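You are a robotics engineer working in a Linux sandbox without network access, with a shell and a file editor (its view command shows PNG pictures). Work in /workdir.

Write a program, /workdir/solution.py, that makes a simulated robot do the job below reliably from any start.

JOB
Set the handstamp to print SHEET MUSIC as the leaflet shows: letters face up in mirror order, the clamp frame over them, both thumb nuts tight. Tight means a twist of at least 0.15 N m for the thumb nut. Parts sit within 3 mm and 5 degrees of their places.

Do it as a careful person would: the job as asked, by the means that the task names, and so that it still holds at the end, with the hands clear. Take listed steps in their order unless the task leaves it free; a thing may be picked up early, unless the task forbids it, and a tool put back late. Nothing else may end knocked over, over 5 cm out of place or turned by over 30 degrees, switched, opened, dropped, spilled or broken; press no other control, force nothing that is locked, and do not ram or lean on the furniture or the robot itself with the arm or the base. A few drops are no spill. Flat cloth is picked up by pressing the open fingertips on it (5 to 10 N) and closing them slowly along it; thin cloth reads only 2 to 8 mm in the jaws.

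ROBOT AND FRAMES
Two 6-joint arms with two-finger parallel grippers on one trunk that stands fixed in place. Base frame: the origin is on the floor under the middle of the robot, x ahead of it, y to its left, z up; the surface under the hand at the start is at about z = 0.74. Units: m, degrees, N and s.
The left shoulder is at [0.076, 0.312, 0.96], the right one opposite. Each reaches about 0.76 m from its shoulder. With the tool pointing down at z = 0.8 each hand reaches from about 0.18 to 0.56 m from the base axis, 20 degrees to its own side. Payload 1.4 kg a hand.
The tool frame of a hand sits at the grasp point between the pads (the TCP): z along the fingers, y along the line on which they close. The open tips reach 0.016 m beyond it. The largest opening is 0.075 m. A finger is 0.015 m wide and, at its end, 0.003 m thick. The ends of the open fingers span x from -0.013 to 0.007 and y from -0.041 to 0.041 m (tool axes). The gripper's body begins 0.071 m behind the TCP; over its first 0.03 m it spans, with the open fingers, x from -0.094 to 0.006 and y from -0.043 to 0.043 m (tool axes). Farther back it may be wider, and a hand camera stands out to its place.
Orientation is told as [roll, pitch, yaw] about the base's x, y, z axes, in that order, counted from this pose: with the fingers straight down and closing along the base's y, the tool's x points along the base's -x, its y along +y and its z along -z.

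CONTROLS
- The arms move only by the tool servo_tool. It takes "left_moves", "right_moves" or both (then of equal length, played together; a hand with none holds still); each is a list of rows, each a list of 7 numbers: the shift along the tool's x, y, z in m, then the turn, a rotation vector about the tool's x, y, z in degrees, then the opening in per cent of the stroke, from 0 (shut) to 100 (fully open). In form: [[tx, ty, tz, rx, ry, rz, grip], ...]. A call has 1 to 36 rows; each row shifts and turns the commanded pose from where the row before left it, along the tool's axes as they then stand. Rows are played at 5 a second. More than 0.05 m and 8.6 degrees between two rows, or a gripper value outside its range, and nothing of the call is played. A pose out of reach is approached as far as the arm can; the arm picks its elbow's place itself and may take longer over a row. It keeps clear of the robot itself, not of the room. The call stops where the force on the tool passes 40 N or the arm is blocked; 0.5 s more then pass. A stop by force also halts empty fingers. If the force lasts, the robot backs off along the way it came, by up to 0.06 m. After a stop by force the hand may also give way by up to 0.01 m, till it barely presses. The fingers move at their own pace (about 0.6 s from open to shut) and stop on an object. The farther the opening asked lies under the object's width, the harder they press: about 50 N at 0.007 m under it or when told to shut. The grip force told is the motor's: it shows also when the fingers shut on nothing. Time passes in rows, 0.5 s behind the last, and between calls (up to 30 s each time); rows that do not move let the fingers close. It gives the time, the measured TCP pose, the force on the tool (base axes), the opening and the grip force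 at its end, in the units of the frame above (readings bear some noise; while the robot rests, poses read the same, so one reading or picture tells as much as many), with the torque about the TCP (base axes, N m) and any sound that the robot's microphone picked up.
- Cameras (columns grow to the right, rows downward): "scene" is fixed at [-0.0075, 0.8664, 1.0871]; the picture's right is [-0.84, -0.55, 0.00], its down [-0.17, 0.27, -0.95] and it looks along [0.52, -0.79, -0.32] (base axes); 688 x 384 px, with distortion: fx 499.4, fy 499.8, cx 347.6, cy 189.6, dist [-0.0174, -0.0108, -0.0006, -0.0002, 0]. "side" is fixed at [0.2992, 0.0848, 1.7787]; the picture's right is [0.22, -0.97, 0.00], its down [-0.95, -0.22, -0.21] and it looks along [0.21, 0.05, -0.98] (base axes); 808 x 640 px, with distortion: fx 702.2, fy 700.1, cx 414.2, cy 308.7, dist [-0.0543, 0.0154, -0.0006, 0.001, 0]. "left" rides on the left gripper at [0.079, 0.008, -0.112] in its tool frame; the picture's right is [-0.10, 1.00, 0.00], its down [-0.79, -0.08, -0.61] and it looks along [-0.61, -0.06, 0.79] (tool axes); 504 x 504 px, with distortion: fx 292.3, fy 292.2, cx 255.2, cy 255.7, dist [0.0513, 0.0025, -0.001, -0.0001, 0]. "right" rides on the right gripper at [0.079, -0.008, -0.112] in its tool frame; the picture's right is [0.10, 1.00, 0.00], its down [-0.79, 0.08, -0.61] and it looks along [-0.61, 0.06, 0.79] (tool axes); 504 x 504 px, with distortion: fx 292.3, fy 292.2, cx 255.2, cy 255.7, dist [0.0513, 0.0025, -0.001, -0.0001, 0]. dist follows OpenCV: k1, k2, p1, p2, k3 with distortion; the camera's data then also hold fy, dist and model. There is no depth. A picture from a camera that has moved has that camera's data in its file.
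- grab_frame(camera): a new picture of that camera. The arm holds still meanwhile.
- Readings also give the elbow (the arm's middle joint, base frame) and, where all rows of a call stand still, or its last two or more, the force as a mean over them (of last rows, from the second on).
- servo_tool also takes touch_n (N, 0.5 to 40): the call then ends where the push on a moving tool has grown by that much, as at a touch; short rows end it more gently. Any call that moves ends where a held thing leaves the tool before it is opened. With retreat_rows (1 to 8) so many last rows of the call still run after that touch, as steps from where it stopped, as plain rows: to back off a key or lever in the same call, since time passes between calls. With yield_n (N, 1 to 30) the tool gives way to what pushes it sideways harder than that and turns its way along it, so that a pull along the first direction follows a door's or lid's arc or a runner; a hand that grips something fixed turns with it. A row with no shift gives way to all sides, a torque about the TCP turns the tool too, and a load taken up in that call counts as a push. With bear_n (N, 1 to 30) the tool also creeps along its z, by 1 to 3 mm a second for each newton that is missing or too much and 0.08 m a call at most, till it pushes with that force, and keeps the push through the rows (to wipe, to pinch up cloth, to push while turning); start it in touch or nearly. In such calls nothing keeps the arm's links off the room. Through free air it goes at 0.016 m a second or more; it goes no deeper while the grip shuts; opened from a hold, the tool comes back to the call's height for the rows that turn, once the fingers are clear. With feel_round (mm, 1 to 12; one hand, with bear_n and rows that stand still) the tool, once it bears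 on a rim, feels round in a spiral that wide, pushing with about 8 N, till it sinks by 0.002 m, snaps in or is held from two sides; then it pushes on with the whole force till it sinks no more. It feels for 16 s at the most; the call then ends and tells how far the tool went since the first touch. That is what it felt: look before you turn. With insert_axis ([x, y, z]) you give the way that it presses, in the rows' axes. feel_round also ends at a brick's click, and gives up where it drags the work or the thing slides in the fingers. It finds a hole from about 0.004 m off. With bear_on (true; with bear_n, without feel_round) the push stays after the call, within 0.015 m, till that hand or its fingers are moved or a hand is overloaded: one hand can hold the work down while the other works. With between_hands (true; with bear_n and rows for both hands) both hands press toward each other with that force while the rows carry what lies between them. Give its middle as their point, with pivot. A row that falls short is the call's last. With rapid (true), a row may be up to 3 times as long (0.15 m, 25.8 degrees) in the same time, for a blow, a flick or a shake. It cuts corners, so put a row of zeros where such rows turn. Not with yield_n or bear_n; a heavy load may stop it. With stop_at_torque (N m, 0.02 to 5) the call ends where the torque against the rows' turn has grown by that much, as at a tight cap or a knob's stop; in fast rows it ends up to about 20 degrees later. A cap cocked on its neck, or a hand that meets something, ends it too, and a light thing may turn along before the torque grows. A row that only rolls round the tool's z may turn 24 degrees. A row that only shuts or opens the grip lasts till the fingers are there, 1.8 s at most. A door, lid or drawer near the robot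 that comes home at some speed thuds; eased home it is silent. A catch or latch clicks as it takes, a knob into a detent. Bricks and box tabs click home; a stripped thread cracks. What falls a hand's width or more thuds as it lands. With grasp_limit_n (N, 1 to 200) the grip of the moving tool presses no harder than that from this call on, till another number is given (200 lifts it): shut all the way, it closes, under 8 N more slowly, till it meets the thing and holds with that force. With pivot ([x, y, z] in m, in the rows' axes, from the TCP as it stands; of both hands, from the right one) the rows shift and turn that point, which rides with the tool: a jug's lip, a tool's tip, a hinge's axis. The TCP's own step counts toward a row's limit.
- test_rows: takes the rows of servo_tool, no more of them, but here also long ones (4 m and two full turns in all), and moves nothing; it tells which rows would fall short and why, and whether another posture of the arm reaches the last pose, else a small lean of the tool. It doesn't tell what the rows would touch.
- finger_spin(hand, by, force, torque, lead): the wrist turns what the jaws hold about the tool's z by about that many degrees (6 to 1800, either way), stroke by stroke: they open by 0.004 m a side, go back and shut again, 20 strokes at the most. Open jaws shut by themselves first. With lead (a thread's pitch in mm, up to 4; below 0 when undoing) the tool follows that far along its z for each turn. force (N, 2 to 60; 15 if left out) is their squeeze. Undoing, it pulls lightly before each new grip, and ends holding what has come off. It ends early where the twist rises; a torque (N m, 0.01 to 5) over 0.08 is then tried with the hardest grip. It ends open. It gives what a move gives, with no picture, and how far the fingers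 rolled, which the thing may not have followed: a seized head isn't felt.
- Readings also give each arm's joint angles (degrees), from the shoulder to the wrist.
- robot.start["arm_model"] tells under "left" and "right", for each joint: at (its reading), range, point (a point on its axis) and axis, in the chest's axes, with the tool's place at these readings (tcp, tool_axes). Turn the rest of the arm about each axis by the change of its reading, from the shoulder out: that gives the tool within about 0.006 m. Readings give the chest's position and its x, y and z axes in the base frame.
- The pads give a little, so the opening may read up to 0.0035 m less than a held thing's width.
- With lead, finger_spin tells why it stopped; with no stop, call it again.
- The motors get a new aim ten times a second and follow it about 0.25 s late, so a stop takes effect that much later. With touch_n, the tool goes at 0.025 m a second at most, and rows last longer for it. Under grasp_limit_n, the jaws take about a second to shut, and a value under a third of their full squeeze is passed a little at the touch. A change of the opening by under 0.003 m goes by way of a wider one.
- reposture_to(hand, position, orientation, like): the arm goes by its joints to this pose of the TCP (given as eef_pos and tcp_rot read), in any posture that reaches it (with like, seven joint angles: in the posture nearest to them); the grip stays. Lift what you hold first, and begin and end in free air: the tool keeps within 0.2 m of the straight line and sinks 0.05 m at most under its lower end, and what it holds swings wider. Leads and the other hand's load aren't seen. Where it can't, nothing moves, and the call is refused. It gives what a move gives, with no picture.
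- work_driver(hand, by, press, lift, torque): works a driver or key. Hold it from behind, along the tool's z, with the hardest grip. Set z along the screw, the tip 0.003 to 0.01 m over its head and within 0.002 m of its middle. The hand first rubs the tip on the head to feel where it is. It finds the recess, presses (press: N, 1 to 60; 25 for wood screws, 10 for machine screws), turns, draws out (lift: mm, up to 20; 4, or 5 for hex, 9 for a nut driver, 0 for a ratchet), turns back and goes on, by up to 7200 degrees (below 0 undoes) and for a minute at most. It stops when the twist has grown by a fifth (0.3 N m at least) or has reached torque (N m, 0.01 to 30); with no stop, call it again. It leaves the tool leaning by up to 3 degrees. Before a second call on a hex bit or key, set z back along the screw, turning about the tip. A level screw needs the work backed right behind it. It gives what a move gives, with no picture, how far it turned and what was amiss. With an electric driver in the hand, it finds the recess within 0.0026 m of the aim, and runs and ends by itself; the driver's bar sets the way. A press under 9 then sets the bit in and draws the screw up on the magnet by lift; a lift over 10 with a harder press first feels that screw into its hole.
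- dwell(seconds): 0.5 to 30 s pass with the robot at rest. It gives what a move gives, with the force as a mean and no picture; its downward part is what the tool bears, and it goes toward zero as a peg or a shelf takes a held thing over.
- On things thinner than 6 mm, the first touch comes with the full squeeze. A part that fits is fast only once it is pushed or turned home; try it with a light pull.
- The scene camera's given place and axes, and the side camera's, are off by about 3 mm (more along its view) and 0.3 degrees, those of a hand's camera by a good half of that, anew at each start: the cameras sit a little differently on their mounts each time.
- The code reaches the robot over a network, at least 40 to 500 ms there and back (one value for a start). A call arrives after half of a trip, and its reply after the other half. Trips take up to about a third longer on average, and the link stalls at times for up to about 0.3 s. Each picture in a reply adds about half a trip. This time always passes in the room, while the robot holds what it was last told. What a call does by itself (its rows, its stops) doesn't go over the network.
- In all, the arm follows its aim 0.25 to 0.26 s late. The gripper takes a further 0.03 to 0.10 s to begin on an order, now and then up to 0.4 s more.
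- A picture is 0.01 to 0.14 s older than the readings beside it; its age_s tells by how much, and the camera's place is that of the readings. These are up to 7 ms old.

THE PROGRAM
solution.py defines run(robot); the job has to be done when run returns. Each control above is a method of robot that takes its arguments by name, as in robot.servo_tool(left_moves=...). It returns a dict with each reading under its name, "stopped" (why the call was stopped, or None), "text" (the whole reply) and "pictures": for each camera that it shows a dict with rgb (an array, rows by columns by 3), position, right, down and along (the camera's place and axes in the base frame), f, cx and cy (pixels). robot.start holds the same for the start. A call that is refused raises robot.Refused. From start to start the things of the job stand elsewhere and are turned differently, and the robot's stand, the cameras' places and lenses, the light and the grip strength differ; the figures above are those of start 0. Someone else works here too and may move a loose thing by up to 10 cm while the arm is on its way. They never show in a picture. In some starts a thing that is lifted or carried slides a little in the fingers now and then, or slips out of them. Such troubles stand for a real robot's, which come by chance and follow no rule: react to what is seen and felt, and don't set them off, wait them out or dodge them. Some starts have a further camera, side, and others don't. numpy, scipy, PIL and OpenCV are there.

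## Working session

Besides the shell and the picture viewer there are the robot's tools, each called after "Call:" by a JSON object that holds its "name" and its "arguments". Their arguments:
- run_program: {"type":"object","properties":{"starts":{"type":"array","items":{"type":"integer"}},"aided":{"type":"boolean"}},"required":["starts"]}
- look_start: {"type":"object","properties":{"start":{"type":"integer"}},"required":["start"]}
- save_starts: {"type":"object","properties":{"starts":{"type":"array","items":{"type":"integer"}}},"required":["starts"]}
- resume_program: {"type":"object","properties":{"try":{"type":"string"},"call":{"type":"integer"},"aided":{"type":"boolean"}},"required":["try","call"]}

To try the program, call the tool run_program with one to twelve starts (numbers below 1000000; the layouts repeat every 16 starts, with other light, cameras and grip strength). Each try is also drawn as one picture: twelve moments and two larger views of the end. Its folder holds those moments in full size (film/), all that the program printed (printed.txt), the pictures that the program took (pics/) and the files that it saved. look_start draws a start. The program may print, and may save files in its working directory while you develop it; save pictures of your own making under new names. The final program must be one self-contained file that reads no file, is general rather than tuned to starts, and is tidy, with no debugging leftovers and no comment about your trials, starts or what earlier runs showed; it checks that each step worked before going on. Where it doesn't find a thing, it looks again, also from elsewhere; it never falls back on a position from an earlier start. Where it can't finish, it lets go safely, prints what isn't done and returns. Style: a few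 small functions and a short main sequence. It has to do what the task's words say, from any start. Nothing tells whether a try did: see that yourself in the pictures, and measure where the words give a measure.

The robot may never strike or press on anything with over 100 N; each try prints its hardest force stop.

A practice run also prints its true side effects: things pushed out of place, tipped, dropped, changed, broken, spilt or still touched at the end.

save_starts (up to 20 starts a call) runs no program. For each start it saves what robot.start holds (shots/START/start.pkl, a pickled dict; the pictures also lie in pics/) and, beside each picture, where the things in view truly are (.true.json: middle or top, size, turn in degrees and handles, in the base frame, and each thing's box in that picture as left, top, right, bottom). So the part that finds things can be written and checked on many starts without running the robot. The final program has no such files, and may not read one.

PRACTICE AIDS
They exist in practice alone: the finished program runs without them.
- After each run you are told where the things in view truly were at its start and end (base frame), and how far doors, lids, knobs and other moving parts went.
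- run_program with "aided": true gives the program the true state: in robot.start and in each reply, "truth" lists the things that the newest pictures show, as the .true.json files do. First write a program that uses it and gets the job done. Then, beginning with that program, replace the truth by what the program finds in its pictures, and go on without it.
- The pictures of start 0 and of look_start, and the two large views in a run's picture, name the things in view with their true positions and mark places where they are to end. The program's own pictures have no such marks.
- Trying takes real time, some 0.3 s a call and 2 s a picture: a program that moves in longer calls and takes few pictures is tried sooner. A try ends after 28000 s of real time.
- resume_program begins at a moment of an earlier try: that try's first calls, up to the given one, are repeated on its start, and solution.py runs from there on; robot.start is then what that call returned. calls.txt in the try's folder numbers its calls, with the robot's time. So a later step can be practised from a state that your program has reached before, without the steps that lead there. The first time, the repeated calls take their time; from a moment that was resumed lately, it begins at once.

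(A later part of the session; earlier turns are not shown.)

```bash
cd /workdir/w/src; cat 60_plan.py
```

```text
# ---------------------------------------------------------------------------------------- planning

TIP = np.array([0, 0, 16])
GAP = 18                                # the open fingers stand this much wider than the part
NEVER = 1e6


def about(point, turns):
    return combos(shifted(point), turns, shifted(-np.asarray(point)))


def clearance(tools, opening, things):
    """The least gap between the hand and the table, the board and the things, for each tool pose."""
    local = hand_points(opening, 4 if things else 99)
    points = carry(tools, local)
    gaps = np.minimum(points[..., 2] - TABLE_Z, inside_area(points) + 15)
    low = points[..., 2] < SAFE_Z
    points, low_gaps = points[low], gaps[low]
    for shape, place in [(BOARD, SAME)] + things:
        shape, inside = SLAB if shape is MOUNT else shape, carry(place, shape.edge)
        near = np.all([(p > a - 12) & (p < b + 12) for p, a, b in zip(points.T, inside.min(0), inside.max(0))], 0)
        low_gaps[near] = np.minimum(low_gaps[near], shape.distance(carry(inv(place), points[near])))
    gaps[low] = low_gaps
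    return (gaps - 0.025 * length(local - TIP)).min(-1)


def raised(tools, way):
    """Tool poses drawn back in the steepest direction in which the fingers slide off a part."""
    across = tools[..., :3, 1]
    return shifted(way * unit(Z - across[..., 2:] * across)) @ tools


def effort(arm, tools, openings, things, slack=0):
    """What it costs to bring the tool to each pose with these openings: more if cramped, slanted, far or unlucky."""
    shape, tools = tools.shape[:-2], tools.reshape(-1, 4, 4)
    cost, slant = np.full(len(tools), NEVER), angle_between(tools[:, :3, 2], -Z)
    index = np.nonzero((slant < 67 + 2 * slack) & (np.abs(tools[:, 2, 1]) < 0.7))[0]
    room, gap = np.minimum(arm.solve(tools[index])[1], arm.solve(raised(tools[index], 50))[1] + 4), NEVER
    index, room = index[room > 6 - slack], room[room > 6 - slack]
    for opening, around in [(max(openings), [])] + [(opening, things) for opening in openings if things]:
        gap = np.minimum(gap, clearance(tools[index], opening, around))
        index, room, gap = (values[gap > 0.7 - slack / 2] for values in (index, room, gap))
    cost[index] = (slant[index] / 30) ** 2 + 5 / np.clip(gap, 0.5, 8) + 40 / np.minimum(room, 45)
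    for joints in arm.mishaps:
        cost[index] += 4 * np.exp(-(length(arm.solve(tools[index])[0] - joints) / 20) ** 2)
    return cost.reshape(shape)


def pinches(at, turns, tilts, depths):
    """Tool poses whose fingertips reach some depths past a point of a part."""
    return combos(shifted(at), turned(Z, turns), turned(Y, tilts), DOWN, shifted(np.outer(depths, Z) - TIP))


class Grasps:
    """The ways to hold a kind of part: tool poses in the part's frame, each with a cost."""

    def __init__(self, shape, width, tools, cost):
        free = shape.distance(carry(tools, hand_points(width + 1))).min(-1) > 0
        self.width, self.tools, self.cost = width, tools[free], np.resize(cost, len(tools))[free]


GRASPS = {BLOCK: Grasps(BLOCK, 18, pinches((0, 0, 8), (0, 90, 180, 270), np.arange(-135, 136, 5), (10, 6, 3)), (0, 0.5, 2)),
          NUT: Grasps(NUT, 25.5, pinches((0, 0, 0), np.arange(0, 360, 15), np.arange(-55, 56, 5), (6, 4)), (0, 0.5)),
          FRAME: Grasps(FRAME, 28, np.vstack([pinches((0, y, 0), (90, 270), np.arange(-45, 46, 7.5), (5, 3.5, 2, 0))
                                              for y in (78, -78)]), (0, 1, 3, 6))}


def pick_options(bench, arm, part):
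    """For each grasp, the cheapest tool pose to pick a part up with, and its cost; the closing line may slope a little."""
    grasps, skews = GRASPS[part.shape], np.array([0, 8, -8, 16, -16, 24, -24])
    tools = (part.pose @ grasps.tools)[:, None]
    across, pinch = tools[..., :3, 1], shifted(carry(tools, [0.6 * TIP])[..., 0, :])
    tools = pinch @ pose(skews[:, None] * unit(np.cross(across, Z))) @ inv(pinch) @ tools
    cost = effort(arm, tools, [grasps.width + GAP], bench.things()) + (skews / 9) ** 2
    return tools[np.arange(len(tools)), cost.argmin(1)], cost.min(1) + grasps.cost


def long_reach(bench, arm, part, opening):
    """The tool pose, in any orientation, that best reaches a part, and its merit: below 0 the hand is cramped."""
    low, high = np.array([(-90, 20, -60, 0, 0), (90, 65, 60, 12 * (part.shape is BLOCK and upright(part.pose)), 6)])
    tries = RANDOM.uniform(low, high, (20000, 5))
    for _ in range(5):
        yaw, slant, roll, height, depth = tries.T
        tools = (shifted(part.at + np.outer(height, Z)) @ turned(Z, yaw) @ turned(Y, -slant) @ DOWN
                 @ turned(Z, roll) @ shifted(np.outer(depth, Z) - TIP))
        room = np.minimum(arm.solve(tools)[1], arm.solve(raised(tools, 50))[1] + 2)
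        merit = 5 * np.minimum(room - 2, 0) + 0.3 * np.minimum(room, 15)
        keep = np.argsort(-merit)[:1500]
        askew = 6 * tools[:, 2, 1] ** 2 + 20 * (part.shape is NUT) * (tools[:, :3, 1] @ part.pose[:3, 2]) ** 2
        merit = (merit + np.interp(depth, (0, 4, 6), (-4, 1, 1.5)) - 0.1 * height - askew)[keep]
        merit += np.interp(clearance(tools[keep], opening, bench.things()), (-50, 0, 6), (-100, 0, 6))
        best = keep[np.argsort(-merit)[:30]]
        tries = np.clip(tries[best].repeat(50, 0) + RANDOM.normal(0, (4, 1.5, 4, 1, 1), (1500, 5)), low, high)
    return merit.max(), arm, tools[best[0]]


def free_spots(bench, part):
    """Roomy spots on the ground, well apart, where a part can be set down for a while."""
    spots = grid(np.arange(-230, 131, 20), np.arange(-320, 321, 20), (0.0,))
    spots[:, 2] = ground(spots)
    room = np.min([np.min([s.distance(carry(inv(place), spots + 10 * Z)) for s in shape.solids], 0)
                   for shape, place in bench.things(part)], 0)
    edge = np.abs(BOARD.solids[0].excess(spots)[:, :2].max(-1))
    reach = np.sort([length((spots - arm.stand[:3, 3])[:, :2]) for arm in bench.arms], 0)
    merit = np.minimum(room, 75) - 0.1 * np.abs(reach[0] - 390) - 0.15 * np.maximum(reach[1] - 480, 0)
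    merit[(edge < 22) | (room < 40)], chosen = -NEVER, []
    while len(chosen) < 6 and merit.max() > -NEVER:
        chosen.append(spots[merit.argmax()])
        merit[length(spots - chosen[-1]) < 90] = -NEVER
    if not chosen:
        raise Trouble("there is no free spot on the table")
    return shifted(chosen)


def free_places(bench, part):
    """Poses at the free spots: standing, and for a lying block also lying as it does. The frame has its rest."""
    if part.shape is FRAME:
        return ON_REST @ turned(Z, (0, 180))
    rests = RESTING[part.shape][:1]
    if part.shape is BLOCK and not upright(part.pose):
        lying = at_rest(BLOCK, shifted(-part.at) @ part.pose)
        rests = rests + [lying]
    return combos(free_spots(bench, part), turned(Z, np.arange(0, 360 if part.shape is BLOCK else 1, 30)), rests)


# A block that is let go on an edge of its foot, tipped like this, comes to stand.
TIPPED = np.vstack([about((x, y, -18), pose(16 * np.cross(Z, unit(np.array([x, y, 0])))))
                    for x, y in ((12, 0), (-12, 0), (0, 9), (0, -9))])


class Route:
    """The cheapest ways to bring a part to one of its goals, with stops on the table to grasp it anew.

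    A goal is a list of poses, in the mount's frame, that the part has to pass; the last is its place.
    Without goals the part only has to come to stand at a free spot.
    """
    STOP = 12

    def __init__(self, bench, part, goals):
        self.bench, self.part, self.goals, self.grasps, self.stops = bench, part, goals, GRASPS[part.shape], None
        self.onward = [self.placing(arm, bench.mount @ goals, self.grasps.tools).min(0, initial=NEVER) for arm in bench.arms]

    def placing(self, arm, goals, grasps, slack=0):
        """The cost for each goal and grasp. A part that leans on its way slides best where the fingers point."""
        tools, opening = goals[:, None] @ grasps[:, None], self.grasps.width + GAP
        if goals.shape[1] == 1:
            return effort(arm, tools, [opening], self.bench.things(self.part), slack)[..., 0]
        against = np.maximum(-goals[:, :1, 0, 2] * tools[..., -1, 0, 2], 0)
        return effort(arm, tools, [opening, self.grasps.width - 1], self.bench.things(self.part), slack).mean(-1) + 80 * against

    def allow_stops(self):
        if self.stops is not None:
            return
        places = free_places(self.bench, self.part)
        standing = places[:, 2, 2] > 0.8
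        tipped = np.nonzero(standing & (self.part.shape is BLOCK and not upright(self.part.pose)))[0]
        self.stops = np.vstack([places, combos(places[tipped], TIPPED)])[:, None]
        comes_to = np.concatenate([np.arange(len(places)), tipped.repeat(len(TIPPED))])
        holds = [self.placing(arm, self.stops, self.grasps.tools) for arm in self.bench.arms]
        for _ in range(3):
            leave = np.min([(h[:len(places)] + o + self.grasps.cost).min(1) for h, o in zip(holds, self.onward)], 0)
            leave[standing] *= len(self.goals) > 0
            self.from_stop = self.STOP + leave[comes_to] + 2 * (np.arange(len(comes_to)) >= len(places))
            self.onward = [np.minimum(o, (h + self.from_stop[:, None]).min(0)) for h, o in zip(holds, self.onward)]

    def first_pick(self):
        """The arm, the tool pose and the grasp to pick the part up with, if there are any."""
        tools, costs = zip(*[pick_options(self.bench, arm, self.part) for arm in self.bench.arms])
        if np.add(costs, self.onward).min() > self.STOP + 7:
            self.allow_stops()
        total = np.add(costs, self.onward)
        which, grasp = np.unravel_index(total.argmin(), total.shape)
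        return total.min() < NEVER / 9 and (self.bench.arms[which], tools[which][grasp], self.grasps.tools[grasp])

    def next_place(self, arm):
        """For the part as it lies in the hand: a goal and True, or else a stop on the table and False."""
        grasp = inv(arm.in_hand)[None]
        direct = self.placing(arm, self.bench.mount @ self.goals, grasp, 4)[:, 0]
        least = direct.min(initial=NEVER)
        if least > self.STOP:
            self.allow_stops()
            by_stop = self.placing(arm, self.stops, grasp, 4)[:, 0] + np.minimum(self.from_stop, 999)
            if by_stop.min() + 4 < min(least, NEVER / 9):
                return self.stops[by_stop.argmin(), -1], False
        if least > NEVER / 9:
            raise Trouble("there is no place to put it")
        return self.goals[direct.argmin()], True


NO_GOALS = np.zeros((0, 1, 4, 4))


def plan_stroke(bench, nut):
    """The arm, and its tool poses 5 degrees apart, for a long and easy clockwise stroke at a nut."""
    leans = pinches((0, 0, 0), [0], np.arange(-50, 51, 10), [3])
    strokes, options = nut.pose @ turned(Z, np.arange(180, -181, -5)) @ leans[:, None], []
    for arm in bench.arms:
        cost = effort(arm, strokes, [GRASPS[NUT].width + GAP], bench.things(nut))
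        for count in range(13, 34, 4):
            means = np.lib.stride_tricks.sliding_window_view(cost, count, 1).mean(-1)
            lean, first = np.unravel_index(means.argmin(), means.shape)
            options.append((means.min() + 120 / count, arm, strokes[lean, first:first + count]))
    cost, arm, stroke = min(options, key=lambda option: option[0])
    if cost > NEVER / 99:
        raise Trouble("there is no room to turn it")
    return arm, stroke


def foot_corner(place, side):
    """The right corner of a block's foot on the near (-1) or the far (1) side."""
    return place[:3, 3] + (12 * side, -9, -18)


def cornered(place, side, lean, back, up):
    """A block's pose at its pocket: tipped onto a corner of its foot, drawn back from the pocket's corner, and raised."""
    return shifted((-side * back, back, up)) @ about(foot_corner(place, side), pose(lean * np.array([5, 6 * side, 0])))[0] @ place


def pocket_goals(letter, at):
    places = combos(shifted((*at, POCKET_Z + 18)), turned(Z, (0, 180) if letter in SYMMETRIC else (0,)))
    return np.array([[cornered(place, side, 1.2, 4.5, 8), cornered(place, side, 1, 0, 4), place]
                     for place in places for side in (-1, 1)])
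```

```bash
cd /workdir/w/src; cat 70_handling.py 80_job.py
```

```text
# ---------------------------------------------------------------------------------------- handling

def above(arm, tool):
    """The tool pose drawn out far enough to travel."""
    rise = raised(tool, 1)[2, 3] - tool[2, 3]
    return raised(tool, max(SAFE_Z - lowest(arm, tool), 35) / rise)


def approach(bench, arm, tool):
    bench.go(arm, arm.solve(above(arm, tool))[0])


def withdraw(arm):
    goal = above(arm, arm.tool)
    arm.move(goal, 12)
    arm.settle(goal, 5)


def descend(arm, tool):
    """Comes down to a tool pose in stages, each of which makes good the lag of the one before."""
    if not (arm.move(raised(tool, 15)) or arm.move(raised(tool, 3), 6)):
        arm.settle(tool, 2)
    if arm.short_of(tool) > 7:
        raise Trouble("the hand did not get down to it")


def holding(arm):
    return 8 < arm.opening < 48


def check_hold(bench, arm, first=False):
    """Looks how the part lies in the fingers; gives the view."""
    shape, view = arm.load.shape, bench.look(arm)
    if not holding(arm):
        raise Trouble("it slipped out of the fingers")
    start, best = arm.tool @ arm.in_hand, None
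    spread = spread_of([4, 10, 3, 4, 1, 4] if first else [1, 10, 1, 4, 0.5, 4], arm.tool[:3, :3])
    for attempt in range(5):
        guess = seek(view, shape, start, spread)[0] if attempt > 1 else np.zeros(6)
        fit = refine(view, [(shape, SAME)], start, spread, guess, bench.things(), (8, 6) * (attempt == 1) + (4, 3, 2, 1.5))
        best = fit if best is None or fit.support > best.support else best
        if best.support > 0.75 or attempt > 1 and best.support > 0.6:
            break
    if best.support < 0.3 or abs(arm.opening - GRASPS[shape].width) > 4:
        raise Trouble("it does not lie well in the fingers")
    arm.in_hand = inv(arm.tool) @ best.pose
    return view


def take(bench, arm, part, tool, opening):
    """Closes the fingers on a part, after a last look at it, and lifts it."""
    planned, letter = part.pose, part.letter
    approach(bench, arm, tool)
    view = bench.look(arm)
    if bench.refit(view, part) is False:
        bench.examine(part, view)
        raise Trouble("it does not lie where it did")
    bench.notice(view)
    turn, shift = twist(part.pose @ inv(planned))[:3], part.at - planned[:3, 3]
    tool = shifted(shift) @ about(planned[:3, 3], pose(turn * Z * (not is_round(part.shape, planned))))[0] @ tool
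    changed = length(turn) > 15 or length(shift) > 12 or part.letter != letter
    if changed or part not in bench.parts or arm.solve(tool)[1] < -6:
        raise Trouble("it lies otherwise than it did")
    arm.grip = opening
    descend(arm, tool)
    arm.open_to(0, grasp_limit_n=200)
    arm.load, arm.in_hand = part, inv(arm.tool) @ part.pose
    withdraw(arm)
    if not holding(arm):
        raise Trouble("the fingers did not get hold of it")


def release(arm):
    """Opens the fingers a little and draws them off."""
    arm.load = None
    arm.open_to(arm.opening + GAP)
    withdraw(arm)
    arm.open_to(75)


def set_down(bench, arm, place):
    """Sets the held part on the ground, lets go and looks how it has come to lie."""
    part, tool = arm.load, place @ inv(arm.in_hand)
    approach(bench, arm, tool)
    arm.move(raised(tool, 12))
    arm.push([(tool, -force * Z) for force in (0, 0.7, 1.5, 1.5, 0.3)], arm.in_hand[:3, 3])
    if not holding(arm):
        raise Trouble("it slipped out of the fingers")
    if (arm.tool @ arm.in_hand)[2, 3] > place[2, 3] + 12:
        raise Trouble("the hand did not get down to the table")
    part.pose = at_rest(part.shape, place, [(REST, SAME)])
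    release(arm)
    bench.examine(part, bench.look(arm))


def set_aside(bench, arm):
    """Sets the held part down at a free spot, the same way up as it was picked, and leaning if the hand needs that."""
    part, leans = arm.load, np.arange(-40, 41, 8)
    places = free_places(bench, part)
    if part.shape is not FRAME:
        places = combos(free_spots(bench, part), turned(Z, np.arange(0, 360, 15)), at_rest(part.shape, shifted(-part.at) @ part.pose))
    leaning = places[:, None] @ pose(np.outer(leans, arm.in_hand[1, :3]))
    bottoms = [(poses[..., 2, :] @ np.c_[part.shape.edge, np.ones(len(part.shape.edge))].T).min(-1) for poses in (places, leaning)]
    leaning[..., 2, 3] += bottoms[0][:, None] - bottoms[1]
    for slack in (0, 4, 12):
        cost = effort(arm, leaning @ inv(arm.in_hand), [arm.opening + GAP], bench.things(), slack) + (leans / 6) ** 2
        if cost.min() < NEVER:
            return set_down(bench, arm, leaning.reshape(-1, 4, 4)[cost.argmin()])
    set_down(bench, arm, part.pose)


def fetch(bench, part):
    """Brings a part to a free spot that lies too far off, or too cramped, for a proper grasp."""
    opening = 44 if part.shape is NUT or upright(part.pose) else 58
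    merit, arm, tool = max((long_reach(bench, arm, part, opening) for arm in bench.arms), key=lambda option: option[0])
    if merit < -8 or part.shape is FRAME:
        bench.examine(part)
        raise Trouble("it is out of reach")
    take(bench, arm, part, tool, opening)
    set_aside(bench, arm)


def advance(bench, part, goals=NO_GOALS, finish=None):
    """Brings a part one stage on: nearer, to a better grasp, or to a goal, where finish puts it."""
    route = Route(bench, part, goals)
    if not (first := route.first_pick()):
        return fetch(bench, part)
    arm, tool, grasp = first
    take(bench, arm, part, tool, GRASPS[part.shape].width + GAP)
    miss = carry(arm.in_hand @ grasp, [TIP])[0] - TIP
    arm.in_hand = shifted(miss * (1, 0, 1)) @ inv(grasp)        # the pads square the part up and centre it
    check_hold(bench, arm, first=True)
    place, final = route.next_place(arm)
    (finish if final else set_down)(bench, arm, place)


def recover(bench):
    """Frees the hands after a step that failed."""
    for arm in bench.arms:
        if length(arm.joints - PARKED) > 15:
            arm.mishaps.append(arm.joints)
        if lowest(arm, arm.tool) < SAFE_Z - 15:
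            withdraw(arm)
        if arm.load and holding(arm):
            set_aside(bench, arm)
        elif arm.load:
            bench.forget(arm.load, arm.tool[:3, 3])
        arm.load = None
        if arm.grip < 75:
            arm.open_to(75)


def held_at(arm, place):
    """How far the held part is from a place, by the arm's readings."""
    return (arm.tool @ arm.in_hand)[:3, 3] - place[:3, 3]


# Stages of a block's way into its pocket: its lean, how far back and up it is, and its push sideways (x, y) and down.
TOUCH = [(1.3, 4.5, 12, 0, 0, 0), (1.3, 4.5, 6, 0, 0, 0), (1.3, 4.5, 6, 0, 0, 0.5), (1.3, 4.5, 7, 0, 0, 1.5)]
SLIDES = [[(1.2, 0, up, 0.5, push, down), (1.2, 0, up, push, 0.5, down)]
          for push, down, up in ((2.5, 1.5, 6), (2.5, 1.5, 8), (3, 1.5, 5), (3.5, 1, 9), (3.5, 2, 4))]
PRESS = [(0.6, 0, 2, 1, 1, 3), (0, 0, 0, 0, 0, 5), (0, 0, 0, 0, 0, 5)]
EASE = [(0, 0, 0, 0, 0, 0.7)]


def dip(arm, mount, place, side, stages):
    """Leads the held block through stages of its way into a pocket; tells how far from its place it ends."""
    corner = carry(arm.in_hand @ inv(place), [foot_corner(place, side)])[0]
    arm.push([(mount @ cornered(place, side, *stage[:3]) @ inv(arm.in_hand), mount[:3, :3] * (side, -1, -1) @ stage[3:])
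              for stage in stages], corner, 8)
    return held_at(arm, mount @ place)


def seat_block(bench, arm, goal):
    """Dips a corner of the block's foot into the pocket, slides it into the pocket's corner and presses it home."""
    block, place, side = arm.load, goal[-1], np.sign(goal[0, 0, 2])
    for aside in ((0, 0, 0), (0, 0, 1.5), (-1.5 * side, 1.5, -0.5)):
        approach(bench, arm, bench.mount @ goal[0] @ inv(arm.in_hand))
        view = check_hold(bench, arm)
        mount = shifted(aside) @ view.mount
        arm.move(mount @ cornered(place, side, 1.3, 4.5, 20) @ inv(arm.in_hand), 10)
        dip(arm, mount, place, side, TOUCH)
        for slide in SLIDES:
            if [dip(arm, mount, place, side, [stage] * 2) for stage in slide][-1][2] < 6:
                break
        pressed = dip(arm, mount, place, side, PRESS)
        dip(arm, mount, place, side, EASE)
        if holding(arm) and length(pressed[:2]) < 7 and -8 < pressed[2] < 5:
            block.pose, block.done = bench.mount @ place, True
            release(arm)
            return bench.proofread([block], bench.look(arm))
        withdraw(arm)
        if not view.registered:
            bench.check_mount(arm)
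    raise Trouble("it did not go into its pocket")


def sink(arm, place, offsets, weight=0):
    """Leads the held part through offsets from a place, pressing down by a weight; tells how high above it ends."""
    arm.push([(shifted(offset) @ place @ inv(arm.in_hand), -weight * Z) for offset in offsets], TIP, 4)
    return held_at(arm, place)[2]


def shake(height, way):
    return [(way * x, way * y, height) for x, y in ((1, 0), (1, 0), (-1, 0), (-1, 0), (0, 1), (0, 1), (0, -1), (0, -1), (0, 0))]


def lower_frame(arm, goal):
    """Lowers the frame by steps, and shakes it lightly off any ledge; tells whether it is down round the blocks."""
    sink(arm, goal, [(0, 0, 29)])
    for height, passed in ((23, 24.5), (19, 21.5), (13, 15.5), (8, 13)):
        reached = sink(arm, goal, [(0, 0, height)])
        for way in (3, 5, 7):
            if reached > passed:
                reached = sink(arm, goal, shake(height, way))
        if reached > passed + 1.5:
            return False
    sink(arm, goal, [(0, 0, 3)])
    return True


def seat_frame(bench, arm, goal):
    """Brings the frame over the blocks and onto the studs, and lets it go."""
    frame, place = arm.load, shifted((FRAME_Z - goal[-1, 2, 3]) * Z) @ goal[-1]
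    approach(bench, arm, bench.mount @ place @ inv(arm.in_hand))
    arm.move(shifted(34 * Z) @ bench.mount @ place @ inv(arm.in_hand), 10)
    for _ in range(4):
        seen = check_hold(bench, arm).mount @ place
        if lower_frame(arm, seen):
            check_hold(bench, arm)
            if carry(arm.tool @ arm.in_hand, [(0, y, -3) for _, y in STUDS])[:, 2].max() < STUD_Z + 2:
                frame.pose, frame.done = bench.mount @ place, True
                return release(arm)
        sink(arm, seen, [(0, 0, held_at(arm, seen)[2]), (0, 0, 36)])
    raise Trouble("it did not go over the blocks")


def start_nut(bench, arm, goal):
    """Touches the nut to the stud, looks how far off it is and tries anew, until it slides onto the stud's tip."""
    nut, place = arm.load, goal[-1]
    approach(bench, arm, bench.mount @ place @ inv(arm.in_hand))
    arm.move(shifted(24 * Z) @ bench.mount @ place @ inv(arm.in_hand), 10)
    for _ in range(12):
        seen = check_hold(bench, arm).mount @ place
        error = held_at(arm, seen)
        if length(error[:2]) < 2.5 and error[2] < 3.2 - length(error[:2]) / 3:
            nut.pose, nut.done = bench.mount @ place, True
            return release(arm)
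        if error[2] < 12:
            arm.move(shifted((12 - error[2]) * Z) @ arm.tool, 5)
            arm.rest()
        for _ in range(3):
            arm.move(shifted(10 * Z) @ seen @ inv(arm.in_hand), 10)
            if length(held_at(arm, seen)[:2]) < 1:
                break
        sink(arm, seen, [(0, 0, 6)])
        if sink(arm, seen, [(0, 0, 4)] * 2, 0.7) > 2:
            sink(arm, seen, shake(4, 2), 0.7)
        sink(arm, seen, [(0, 0, 2), (0, 0, 0)], 1)
    raise Trouble("it did not go onto its stud")


TWIST = 0.22            # N m beyond the arm's own friction; the job asks for 0.15
CLUTCH = 42             # with this grip, in N, the pads slip on a nut before its thread is strained


def turn_nut(arm, tools, **options):
    """Turns the gripped nut, pressing the mount down so that it stays; gives the twist that the arm reads."""
    stopped = arm.push([(tool, -5 * Z) for tool in tools], TIP, 20, **options)
    return np.inf if stopped else arm.read("moment")[2]


def pull_up(arm, tools, idle):
    """Turns a nut that resists on in small steps; tells whether the twist grew enough."""
    most = 0
    for tool in tools:
        most = max(most, np.nan_to_num(turn_nut(arm, [tool]), posinf=0) - idle)
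        if most > 1.5 * TWIST:
            break
    return most > TWIST


def tighten(bench, nut):
    """Runs a nut down stroke by stroke until it is tight."""
    nut.pose = shifted((*nut.at[:2], NUT_Z))
    arm, stroke = plan_stroke(bench, nut)
    approach(bench, arm, stroke[0])
    back = inv(bench.mount)
    arm.grip, mounts, twists = GRASPS[NUT].width + GAP, [twist(bench.look(arm).mount @ back)], [0.07]
    descend(arm, shifted(mounts[0][3:] * (1, 1, 0)) @ stroke[0])
    for _ in range(900 // len(stroke)):
        mounts.append(twist(bench.look(arm).mount @ back))
        turn, shift = np.split(np.median(mounts[-3:], 0), 2)
        tools = pose(turn * Z, (shift - np.clip(shift, -1, 1)) * (1, 1, 0)) @ stroke
        arm.follow(arm.solve(tools[:1])[0])
        arm.open_to(0, grasp_limit_n=CLUTCH)
        if arm.opening < 18:
            release(arm)
            bench.forget(nut, nut.at)
            raise Trouble("it has come off its stud")
        idle = min(np.median(twists), 0.15)
        if twists[-1] < idle + TWIST / 2:
            twists.append(turn_nut(arm, tools[4::4], stop_at_torque=0.2))
        elif pull_up(arm, tools[1:11], idle):
            release(arm)
            if NUT_Z + 2.5 < bench.height_of(nut) < np.inf:
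                raise Trouble("it resists before it is down on the frame")
            return True
        else:
            twists.append(idle)
        arm.open_to(GRASPS[NUT].width + GAP)
        reached = length(tools[:, :3, 1] - arm.tool[:3, 1]).argmin()
        arm.follow(arm.solve(tools[:reached + 1:4][::-1])[0])
    release(arm)
    raise Trouble("it does not get tight")


# --------------------------------------------------------------------------------------------- job

def persist(bench, what, stage, *details):
    """Repeats the stages of a step, freeing the hands after each that fails, until one tells that the step is done."""
    failures, tidy = 0, True
    for arm in bench.arms:
        arm.mishaps = []
    for _ in range(40):
        try:
            if not tidy:
                recover(bench)
                tidy = True
            if stage(bench, *details):
                return
        except (Trouble, np.linalg.LinAlgError) as trouble:
            print(f"{what}: {trouble}")
            failures, tidy = failures + 1, False
            if failures > 12:
                break
    raise Trouble(f"{what} does not succeed")


def search(bench, found):
    """Looks for a missing part: from where it was lost outward, then on the mount, then all over with a fresh mind."""
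    bench.survey(bench.lost_at, enough=found)
    tried = []
    for arm in bench.arms * 2:
        if not found() and (view := bench.look_at(arm, bench.mount[:3, 3] + 40 * X, 190, tried, 20)):
            tried.append(view.joints)
            bench.notice(view, on_top=True)
    if not found():
        bench.parts = [part for part in bench.parts if part.done or part.shape is FRAME]
        bench.survey()
    if not found():
        raise Trouble("it is nowhere to be seen")


def strays(bench):
    """Loose blocks and nuts that lie on the mount or on the frame."""
    return [part for part in bench.loose(BLOCK) + bench.loose(NUT) if ground(part.at[None], bench.things())[0] > 10]


def set_letter(bench, letter, at):
    """One stage towards a letter in its pocket: finding it, standing it up to be read, or carrying it."""
    def candidates():
        blocks = [block for block in bench.loose(BLOCK) if block.letter in (letter, None)]
        return sorted(blocks, key=lambda block: (block.letter == letter, upright(block.pose)))

    if bench.fitted(BLOCK, at):
        return True
    if strays(bench):
        advance(bench, strays(bench)[0])
    elif not candidates():
        search(bench, candidates)
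    elif (block := candidates()[-1]).letter:
        advance(bench, block, pocket_goals(letter, at), seat_block)
    elif upright(block.pose):
        bench.examine(block)
        if block.letter is None:
            bench.forget(block, block.at)
    else:
        advance(bench, block)


def correct_type(bench):
    """One stage of proofreading: any letter that is amiss is set anew."""
    return all(set_letter(bench, letter, at) for letter, at in POCKETS) and bench.proofread(bench.fitted(BLOCK))


def put_frame(bench):
    """One stage towards the frame over the letters: finding it, carrying it, or lifting it off a letter that is amiss."""
    for frame in bench.fitted(FRAME):
        if bench.proofread(bench.fitted(BLOCK)) and bench.height_of(frame) < FRAME_Z + 4:
            return True
        frame.done = False
    if not bench.loose(FRAME):
        return search(bench, lambda: bench.loose(FRAME))
    bench.examine(bench.loose(FRAME)[0])
    for frame in bench.loose(FRAME):
        if len(bench.fitted(BLOCK)) == len(POCKETS):
            advance(bench, frame, np.array([shifted(np.outer((56, 40), Z)) @ turned(Z, turn) for turn in (0, 180)]), seat_frame)
        elif length(frame.at - bench.mount[:3, 3]) < 70:
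            advance(bench, frame)
        else:
            correct_type(bench)


def fasten(bench, at):
    """One stage towards a tight nut on a stud: finding it, carrying it, or turning it."""
    stud = np.array([*at, NUT_Z])
    if bench.fitted(NUT, at):
        return tighten(bench, bench.fitted(NUT, at)[0])
    if not bench.loose(NUT):
        return search(bench, lambda: bench.loose(NUT))
    nut = min(bench.loose(NUT), key=lambda part: length(part.at - stud))
    advance(bench, nut, shifted(stud + np.outer((20, 6), Z))[None], start_nut)


def stand_back(bench):
    """Sets down whatever a hand still holds and parks both arms."""
    for _ in range(3):
        try:
            recover(bench)
            for arm in bench.arms:
                park(arm)
            return
        except Trouble as trouble:
            print(f"clearing the hands: {trouble}")


def run(robot):
    bench = Bench(robot)
    steps = [(f"setting the letter {letter}", set_letter, letter, at) for letter, at in POCKETS]
    steps += [("proofreading", correct_type), ("putting the frame on", put_frame)]
    steps += [(f"fastening the {side} nut", fasten, at) for side, at in zip(("left", "right"), STUDS)]
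    try:
        for arm in bench.arms:
            bench.calibrate(arm)
        bench.survey()
        while steps:
            persist(bench, *steps[0])
            steps.pop(0)
    except Trouble as trouble:
        print(f"Stopped: {trouble}. Not done: {', '.join(step[0] for step in steps)}.")
    stand_back(bench)
```

```bash
cd /workdir/w; cat t74.py; OMP_NUM_THREADS=1 python3 t74.py '048_*' | cut -c1-170 | head -70; cat dev.py | head -150
```

```text
import re,glob,sys,collections
rows=[]
for f in sorted(glob.glob(f'/workdir/runs/{sys.argv[1]}/log.txt')):
    L=open(f).read().splitlines()
    for i,l in enumerate(L):
        if 'seat_block' in l:
            dips=[];sl=0
            for m in L[i+1:]:
                if ' dip ' in m: dips.append(f"{sl//2}{m.split('dip')[1].replace(' ',',').replace(',,',',')[1:]}"); sl=0
                elif 'slide' in m: sl+=1
                elif any(w in m for w in ('take','==','letter')): break
            rows.append((int(re.search(r'sl(\d+)',l)[1]),f.split('/')[3][9:],l.split('seat_block')[1],dips))
for lo,hi in ((0,10),(10,20),(20,30),(30,40),(40,50),(50,70)):
    R=[r for r in rows if lo<=r[0]<hi]; print(lo,hi,len(R),dict(collections.Counter(len(r[3]) for r in R)))
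for r in rows:
    if len(r[3])>1: print(r[1],r[2],' '.join(r[3]))
0 10 62 {1: 47, 2: 9, 3: 6}
10 20 16 {1: 14, 2: 2}
20 30 28 {1: 26, 2: 1, 3: 1}
30 40 12 {1: 9, 3: 2, 2: 1}
40 50 4 {1: 3, 3: 1}
50 70 3 {3: 1, 1: 1, 2: 1}
25  [-20.  22.  32.] side1 zx-0.00 sl3b sk0  5[17.2,-3.2,8.8] 3[,1.1,-0.6,-2.1]
26  [ 20. -22.  32.] side-1 zx0.02 sl3b sk-1  1[-10.7,,6.3,-15.6] 1[,0.6,2.1,-2.2]
26  [20.  0. 32.] side1 zx-0.01 sl16c sk0  5[-2.4,-6.6,1.7] 3[-3.3,-3.1,-1.1]
26  [-20. -43.  32.] side1 zx0.02 sl2c sk-1  5[,14.5,-14.3,10.3] 5[,11.5,-14.4,,7.7] 5[,14.1,-16.2,,9.4]
26  [-20. -43.  32.] side-1 zx-0.02 sl1c sk0  5[-14.6,-0.3,10.5] 5[-1.4,-4.4,-0.1]
26  [-20.  43.  32.] side1 zx0.00 sl1c sk-0  5[,12.9,-10.8,,8.6] 5[14.1,-9.5,7.3] 5[,3.6,-2.4,-1.7]
27  [ 20. -22.  32.] side-1 zx0.02 sl38c sk1  5[-10.7,-2.1,,6.1] 5[-13.3,-2.1,,4.8] 5[-9.5,-3.3,6.5]
28  [20. 43. 32.] side-1 zx-0.00 sl13b sk0  5[-7.7,-3.1,9.4] 3[-0.4,2.4,-1.5]
28  [-20. -43.  32.] side1 zx0.36 sl21c sk0  5[16.1,-3.9,9.1] 3[,0.,,1.1,-2.2]
28  [-20. -22.  32.] side1 zx0.00 sl54c sk2  5[14.5,-2.6,8.5] 5[14.5,-1.7,6.9] 3[,2.1,0.5,-1.1]
29  [ 20. -43.  32.] side-1 zx0.01 sl26c sk0  5[,-9.5,-12.6,,7.,] 5[,-8.2,-13.,,5.1] 1[-1.3,-0.2,-2.2]
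29  [20.  0. 32.] side1 zx0.00 sl4b sk-0  5[18.6,-4.9,8.7] 3[,0.3,1.4,-2.8]
29  [20. 22. 32.] side1 zx0.02 sl4b sk-1  5[20.3,-5.3,8.,] 3[,0.6,1.7,-2.8]
29  [20. 43. 32.] side1 zx0.01 sl2c sk-0  5[26.2,-5.7,8.7] 5[22.9,-6.9,7.1] 5[21.9,-8.1,8.4]
31  [ 20. -43.  32.] side1 zx0.51 sl30c sk1  5[15.7,-2.2,9.5] 1[-2.2,0.9,-1.8]
31  [ 20. -22.  32.] side1 zx-0.00 sl9b sk0  5[20.9,-6.3,7.9] 3[,1.7,1.5,-3.,]
31  [20. 43. 32.] side1 zx0.01 sl39c sk-0  5[19.3,-5.7,9.3] 5[18.3,-2.8,7.6] 5[19.8,-3.9,9.8]
31  [-20.   0.  32.] side1 zx0.02 sl8b sk-1  5[15.1,-3.2,5.7] 1[,1.7,2.1,-4.5]
32  [-20.   0.  32.] side1 zx0.01 sl3b sk-1  5[17.2,-1.7,7.5] 5[17.2,-1.8,6.7] 5[,5.,,0.8,-1.1]
33  [-20.  43.  32.] side1 zx-0.01 sl42c sk0  5[14.5,-4.5,8.6] 5[14.5,-1.9,6.5] 5[15.8,-2.8,7.8]
34  [20.  0. 32.] side1 zx0.01 sl9b sk-1  5[18.4,-3.9,9.1] 3[,2.,,1.7,-1.5]
34  [20. 22. 32.] side1 zx0.01 sl9b sk-1  5[19.5,-6.1,8.1] 5[20.6,-3.6,7.7] 3[3.2,0.8,0.3]
35  [20.  0. 32.] side1 zx0.02 sl4b sk-1  5[23.5,-7.2,8.7] 3[,2.,-0.6,-2.1]
35  [-20.  43.  32.] side1 zx0.01 sl4b sk-1  5[15.7,-4.,,8.2] 5[17.3,-2.2,7.6] 5[,3.,-0.2,-0.6]
36  [ 20. -43.  32.] side1 zx0.77 sl51c sk-1  5[,7.6,-4.5,7.7] 1[-1.5,-0.8,-3.5]
"""dev harness: logs every View, draws overlays"""
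import pickle,time,sys,os,copy,json,glob
import lib
from lib import *
np.set_printoptions(precision=2,suppress=True,linewidth=170)
LOG=[]; CALLS=[0]; TRUTH=[None]
class Rob:
    def __init__(s,robot): s._r=robot; s.start=robot.start; s.Refused=robot.Refused
    def __getattr__(s,n):
        if n.startswith('_'): raise AttributeError(n)
        f=getattr(s._r,n)
        def g(**k):
            CALLS[0]+=1; r=f(**k)
            for l in r.get('text','').splitlines():
                if any(w in l for w in ('thud','click','crack','sound','heard')): print(now(),'SOUND',l[:120],flush=True)
            pickle.dump((BASE[0]+CALLS[0],n,k,slim(r),BENCH[0] and [(a.told.copy(),a.aim) for a in BENCH[0].arms]),open('calls.pkl','ab'))
            if 'truth' in r: TRUTH[0]=r['truth']
            if r.get('stopped') and 'torque grew' not in r['stopped']: print(now(),'STOP',r['stopped'][:110],flush=True)
            return r
        return g
    def __getstate__(s): return {}
_init=View.__init__
def slim(r): return {k:v for k,v in r.items() if k not in('pictures','arm_model','text')}
def logged(s,arm,picture):
    _init(s,arm,picture); s.no=len(LOG)
    os.makedirs('views',exist_ok=True); LOG.append(0)
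    pickle.dump(dict(call=BASE[0]+CALLS[0],name=arm.name,reading=slim(arm.reading),picture=picture,stand=arm.stand.copy(),faults=arm.faults.copy(),shifts=list(arm.camera_shifts),
        load=arm.load and (kind(arm.load.shape),arm.in_hand.copy()),bench=BENCH[0]),open(f'views/{s.no}.pkl','wb'))
BENCH=[None]
class Views:
    def __init__(s,run): s.d=glob.glob(f'/workdir/runs/{run}')[0]; s.old=pickle.load(open(s.d+'/views.pkl','rb')) if os.path.exists(s.d+'/views.pkl') else None
    def __len__(s): return len(s.old or os.listdir(s.d+'/views'))
    def __getitem__(s,k): return s.old[k] if s.old else pickle.load(open(f'{s.d}/views/{k%len(s)}.pkl','rb'))
def kind(s): return [n for n in 'BOARD MOUNT REST FRAME BLOCK NUT STUD SLAB'.split() if getattr(lib,n) is s][0]
def record(): View.__init__=logged
def dump(): pass
class Fake:
    start={'chest position':[0,0,.96],**{n+k:v for n in ('left','right') for k,v in (('_eef_pos',[.3,0,1.]),('_tcp_rot',[0,0,0.]))}}
def mkview(e,arm=None):
    if arm is None:
        arm=Arm(Fake,e['name']); arm.stand=e['stand']; arm.faults=e['faults']; arm.camera_shifts=e.get('shifts',[])
    arm.reading=e['reading']
    return View(arm,e['picture'])
def overlay(view,items,sc=2,col=(0,255,255)):
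    im=cv2.resize(np.clip(view.rgb[:,:,::-1]*1.2,0,255).astype(np.uint8),None,fx=sc,fy=sc,interpolation=cv2.INTER_CUBIC)
    for shape,P in items:
        e=shape.edge; e=e[~shape.hides(e,(inv(P)@view.pose)[:3,3])]; u=view.project(e,P); u=u[view.sees(u)]
        for a in (u+.5)*sc-.5: im[max(0,int(round(a[1]))),max(0,int(round(a[0])))]=col
    c,_=cv2.findContours(cv2.resize(view.clear,None,fx=sc,fy=sc),cv2.RETR_LIST,cv2.CHAIN_APPROX_SIMPLE); cv2.drawContours(im,c,-1,(255,0,255),1)
    return im
def sheet(ims,nc,out='/workdir/w/a.png'):
    ims=list(ims)
    while len(ims)%nc: ims.append(ims[0]*0)
    cv2.imwrite(out,np.vstack([np.hstack(ims[i:i+nc]) for i in range(0,len(ims),nc)]))
def label(im,t,y=16): cv2.putText(im,str(t),(4,y),0,.5,(0,0,0),3); cv2.putText(im,str(t),(4,y),0,.5,(0,255,255),1); return im
def truth(n):
    th={}
    for f in glob.glob(f'/workdir/shots/{n%16}/pics/*.true.json'):
        for t in json.load(open(f))['things']:
            if 'centre' in t: th[(t['name'],tuple(t['centre']))]=t
    m=[t for t in th.values() if t['name']=='stamp mount'][0]; o=np.array([*m['centre'][:2],.747])
    return [dict(t,at=1000*(np.array(t['centre'])-o)) for t in th.values()]
def zoom(view,items,at,mm=32,size=330):
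    u=view.project(np.array([at],float))[0]; S=size/2/(mm*292/length(at-view.pose[:3,3]))
    im=cv2.warpAffine(np.clip(view.rgb[:,:,::-1]*1.15,0,255).astype(np.uint8),np.array([[S,0,size/2-S*u[0]],[0,S,size/2-S*u[1]]]),(size,size),flags=cv2.INTER_CUBIC)
    for shape,P in items:
        e=carry(P,shape.edge); e=e[view.shows(e,items)]
        for a in (view.project(e)-u)*S+size/2:
            if abs(a).max()<2000: cv2.circle(im,tuple(a.round().astype(int).tolist()),1,(255,0,0),-1)
    return im
def _shape(n): return getattr(lib,n)
Shape.__reduce__=lambda s:(_shape,(kind(s),))
BASE=[0]
def save(bench,name):
    for a in bench.arms: a.reading=slim(a.reading)
    pickle.dump((bench,BASE[0]+CALLS[0]),open(name+'.pkl','wb')); print('==',name,'call',BASE[0]+CALLS[0],'t',max(a.reading['t'] for a in bench.arms),'cpu',round(time.process_time()),flush=True)
def load(robot,f):
    bench,BASE[0]=pickle.load(open(glob.glob('/workdir/runs/'+f+'.pkl')[0],'rb'))
    for a in bench.arms: a.robot=robot; a.reading=slim(robot.start); a.aim=getattr(a,'aim',None); a.told=getattr(a,'told',a.joints)
    BENCH[0]=bench
    return modern(bench)
def modern(b):
    if not hasattr(b,'mount'):
        b.mount=SAME; b.parts=[b.frame]+b.parts
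        for a in b.arms: a.mishaps=[]
    for a in b.arms: a.still=False
    return b
def show(bench,n):
    T=truth(n)
    for q in bench.parts:
        t=min(T,key=lambda t:length(t['at']-q.at))
        print(' ',kind(q.shape),q.letter,t['name'][:9],(q.at-t['at']).round(1),'tilt %.0f/%d'%(angle_between(q.pose[:3,2],Z),t['tilt']))
def F(arm): return f"F{arm.read('ft_force')} M{arm.read('moment')} op {arm.opening:.1f} t {arm.reading['t']} {arm.reading['stopped']}"
def prepare(robot,n):
    b=Bench(robot); t0=time.time()
    for a in b.arms:
        b.calibrate(a); print(a.name,len(a.sightings),a.faults[:6],a.stand[:3,3]+a.faults[15:],a.reading['t'],len(LOG),round(time.time()-t0))
    b.survey(); print('survey',len(LOG),round(time.time()-t0))
    for p in list(b.parts):
        if p.shape is BLOCK and upright(p.pose) and not p.letter and p in b.parts: b.examine(p)
    print('examined',len(LOG),round(time.time()-t0)); show(b,n)
    save(b,'surveyed'); return b
def err(b,arm,goal,tag=''):
    v=check_hold(b,arm); e=twist(inv(v.bench.pose@goal)@v.held.pose)
    print(tag,'err',e,'hand',twist(inv(arm.in_hand))[3:],'sup %.2f %.2f'%(v.held.support,v.bench.support),F(arm)); return v

T0=time.time()
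def desc(tool): return f"sl{angle_between(tool[:3,2],-Z):.0f}{'c' if tool[2,0]<0 else 'b'} sk{np.degrees(np.arcsin(tool[2,1])):.0f}"
def now(): return f"c{BASE[0]+CALLS[0]} v{len(LOG)} {time.time()-T0:.0f}s"
def calls(run):
    f=open(glob.glob(f'/workdir/runs/{run}')[0]+'/calls.pkl','rb'); out={}
    try:
        while 1: c=pickle.load(f); out[c[0]]=c[1:]
    except EOFError: return out
def trace(least=5):
    mv=Arm.move
    def move(s,goal,*a,**k):
        r=mv(s,goal,*a,**k)
        if s.short_of(goal)>least: print(now(),'  short',twist(s.tool@inv(goal))[:3].round(1),(s.tool-goal)[:3,3].round(1),'dq',(s.joints-s.solve(goal)[0]).round(1),'F',s.read('ft_force'),flush=True)
        return r
    Arm.move=move
    def wrap(name,fmt):
        f=getattr(lib,name)
        def g(*a,**k):
            print(now(),name,fmt(*a),' '.join(f"{x.name[0]}{x.joints[2]-ELBOW_BEND:.0f}" for x in a if isinstance(x,Arm) and 0),flush=True); return f(*a,**k)
        setattr(lib,name,g)
    P=lambda p:f"{kind(p.shape)} {p.letter} {p.at.round()} up{p.pose[2,2]:.2f}"
    wrap('take',lambda b,arm,p,tool,o:f"{arm.name} {P(p)} {desc(tool)}")
    wrap('set_down',lambda b,arm,place:f"{place[:3,3].round()} up{place[2,2]:.2f} {desc(place@inv(arm.in_hand))}")
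    wrap('seat_block',lambda b,arm,g:f"{g[-1][:3,3].round()} side{np.sign(g[0,0,2]):.0f} zx{(g[-1]@inv(arm.in_hand))[0,2]:.2f} {desc(g[-1]@inv(arm.in_hand))}")
    wrap('seat_frame',lambda b,arm,g:desc(g[-1]@inv(arm.in_hand))); wrap('start_nut',lambda b,arm,g:desc(g[-1]@inv(arm.in_hand)))
    wrap('fetch',lambda b,p:P(p)); wrap('search',lambda b,f:b.lost_at.round())

def logging(name,fmt):
    f=getattr(lib,name)
    def g(*a,**k):
        r=f(*a,**k); t=fmt(r,*a)
        if t: print(now(),t,flush=True)
        return r
    setattr(lib,name,g)
def full(robot,resume=None,upto=99):
    """the whole job with logs in log.txt; only the program's own prints and a summary go to the reply"""
    import builtins,traceback
    robot=Rob(robot); record(); trace(); out=sys.stdout; sys.stdout=open('log.txt','w')
    def tell(*a): print(now(),*a,flush=True); print(now(),*a,file=out)
    lib.print=tell
    logging('turn_nut',lambda r,arm,tools:f"turn {len(tools)} {r:.2f} op {arm.opening:.1f} {arm.tool[:3,3].round(1)}")
    logging('check_hold',lambda r,b,arm:f"  held {twist(inv(r.mount)@arm.tool@arm.in_hand).round(1)} mount {twist(r.mount)[2:].round(1)} {'R' if r.registered else '-'} op {arm.opening:.1f}")
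    logging('dip',lambda r,arm,mount,place,side,stages:stages is not EASE and (f"  dip {r.round(1)}" if stages is PRESS else f"    slide {r.round(1)}"))
    logging('reads_right',lambda r,view,letter,place,sl:not r and f"  unread {letter}")
```

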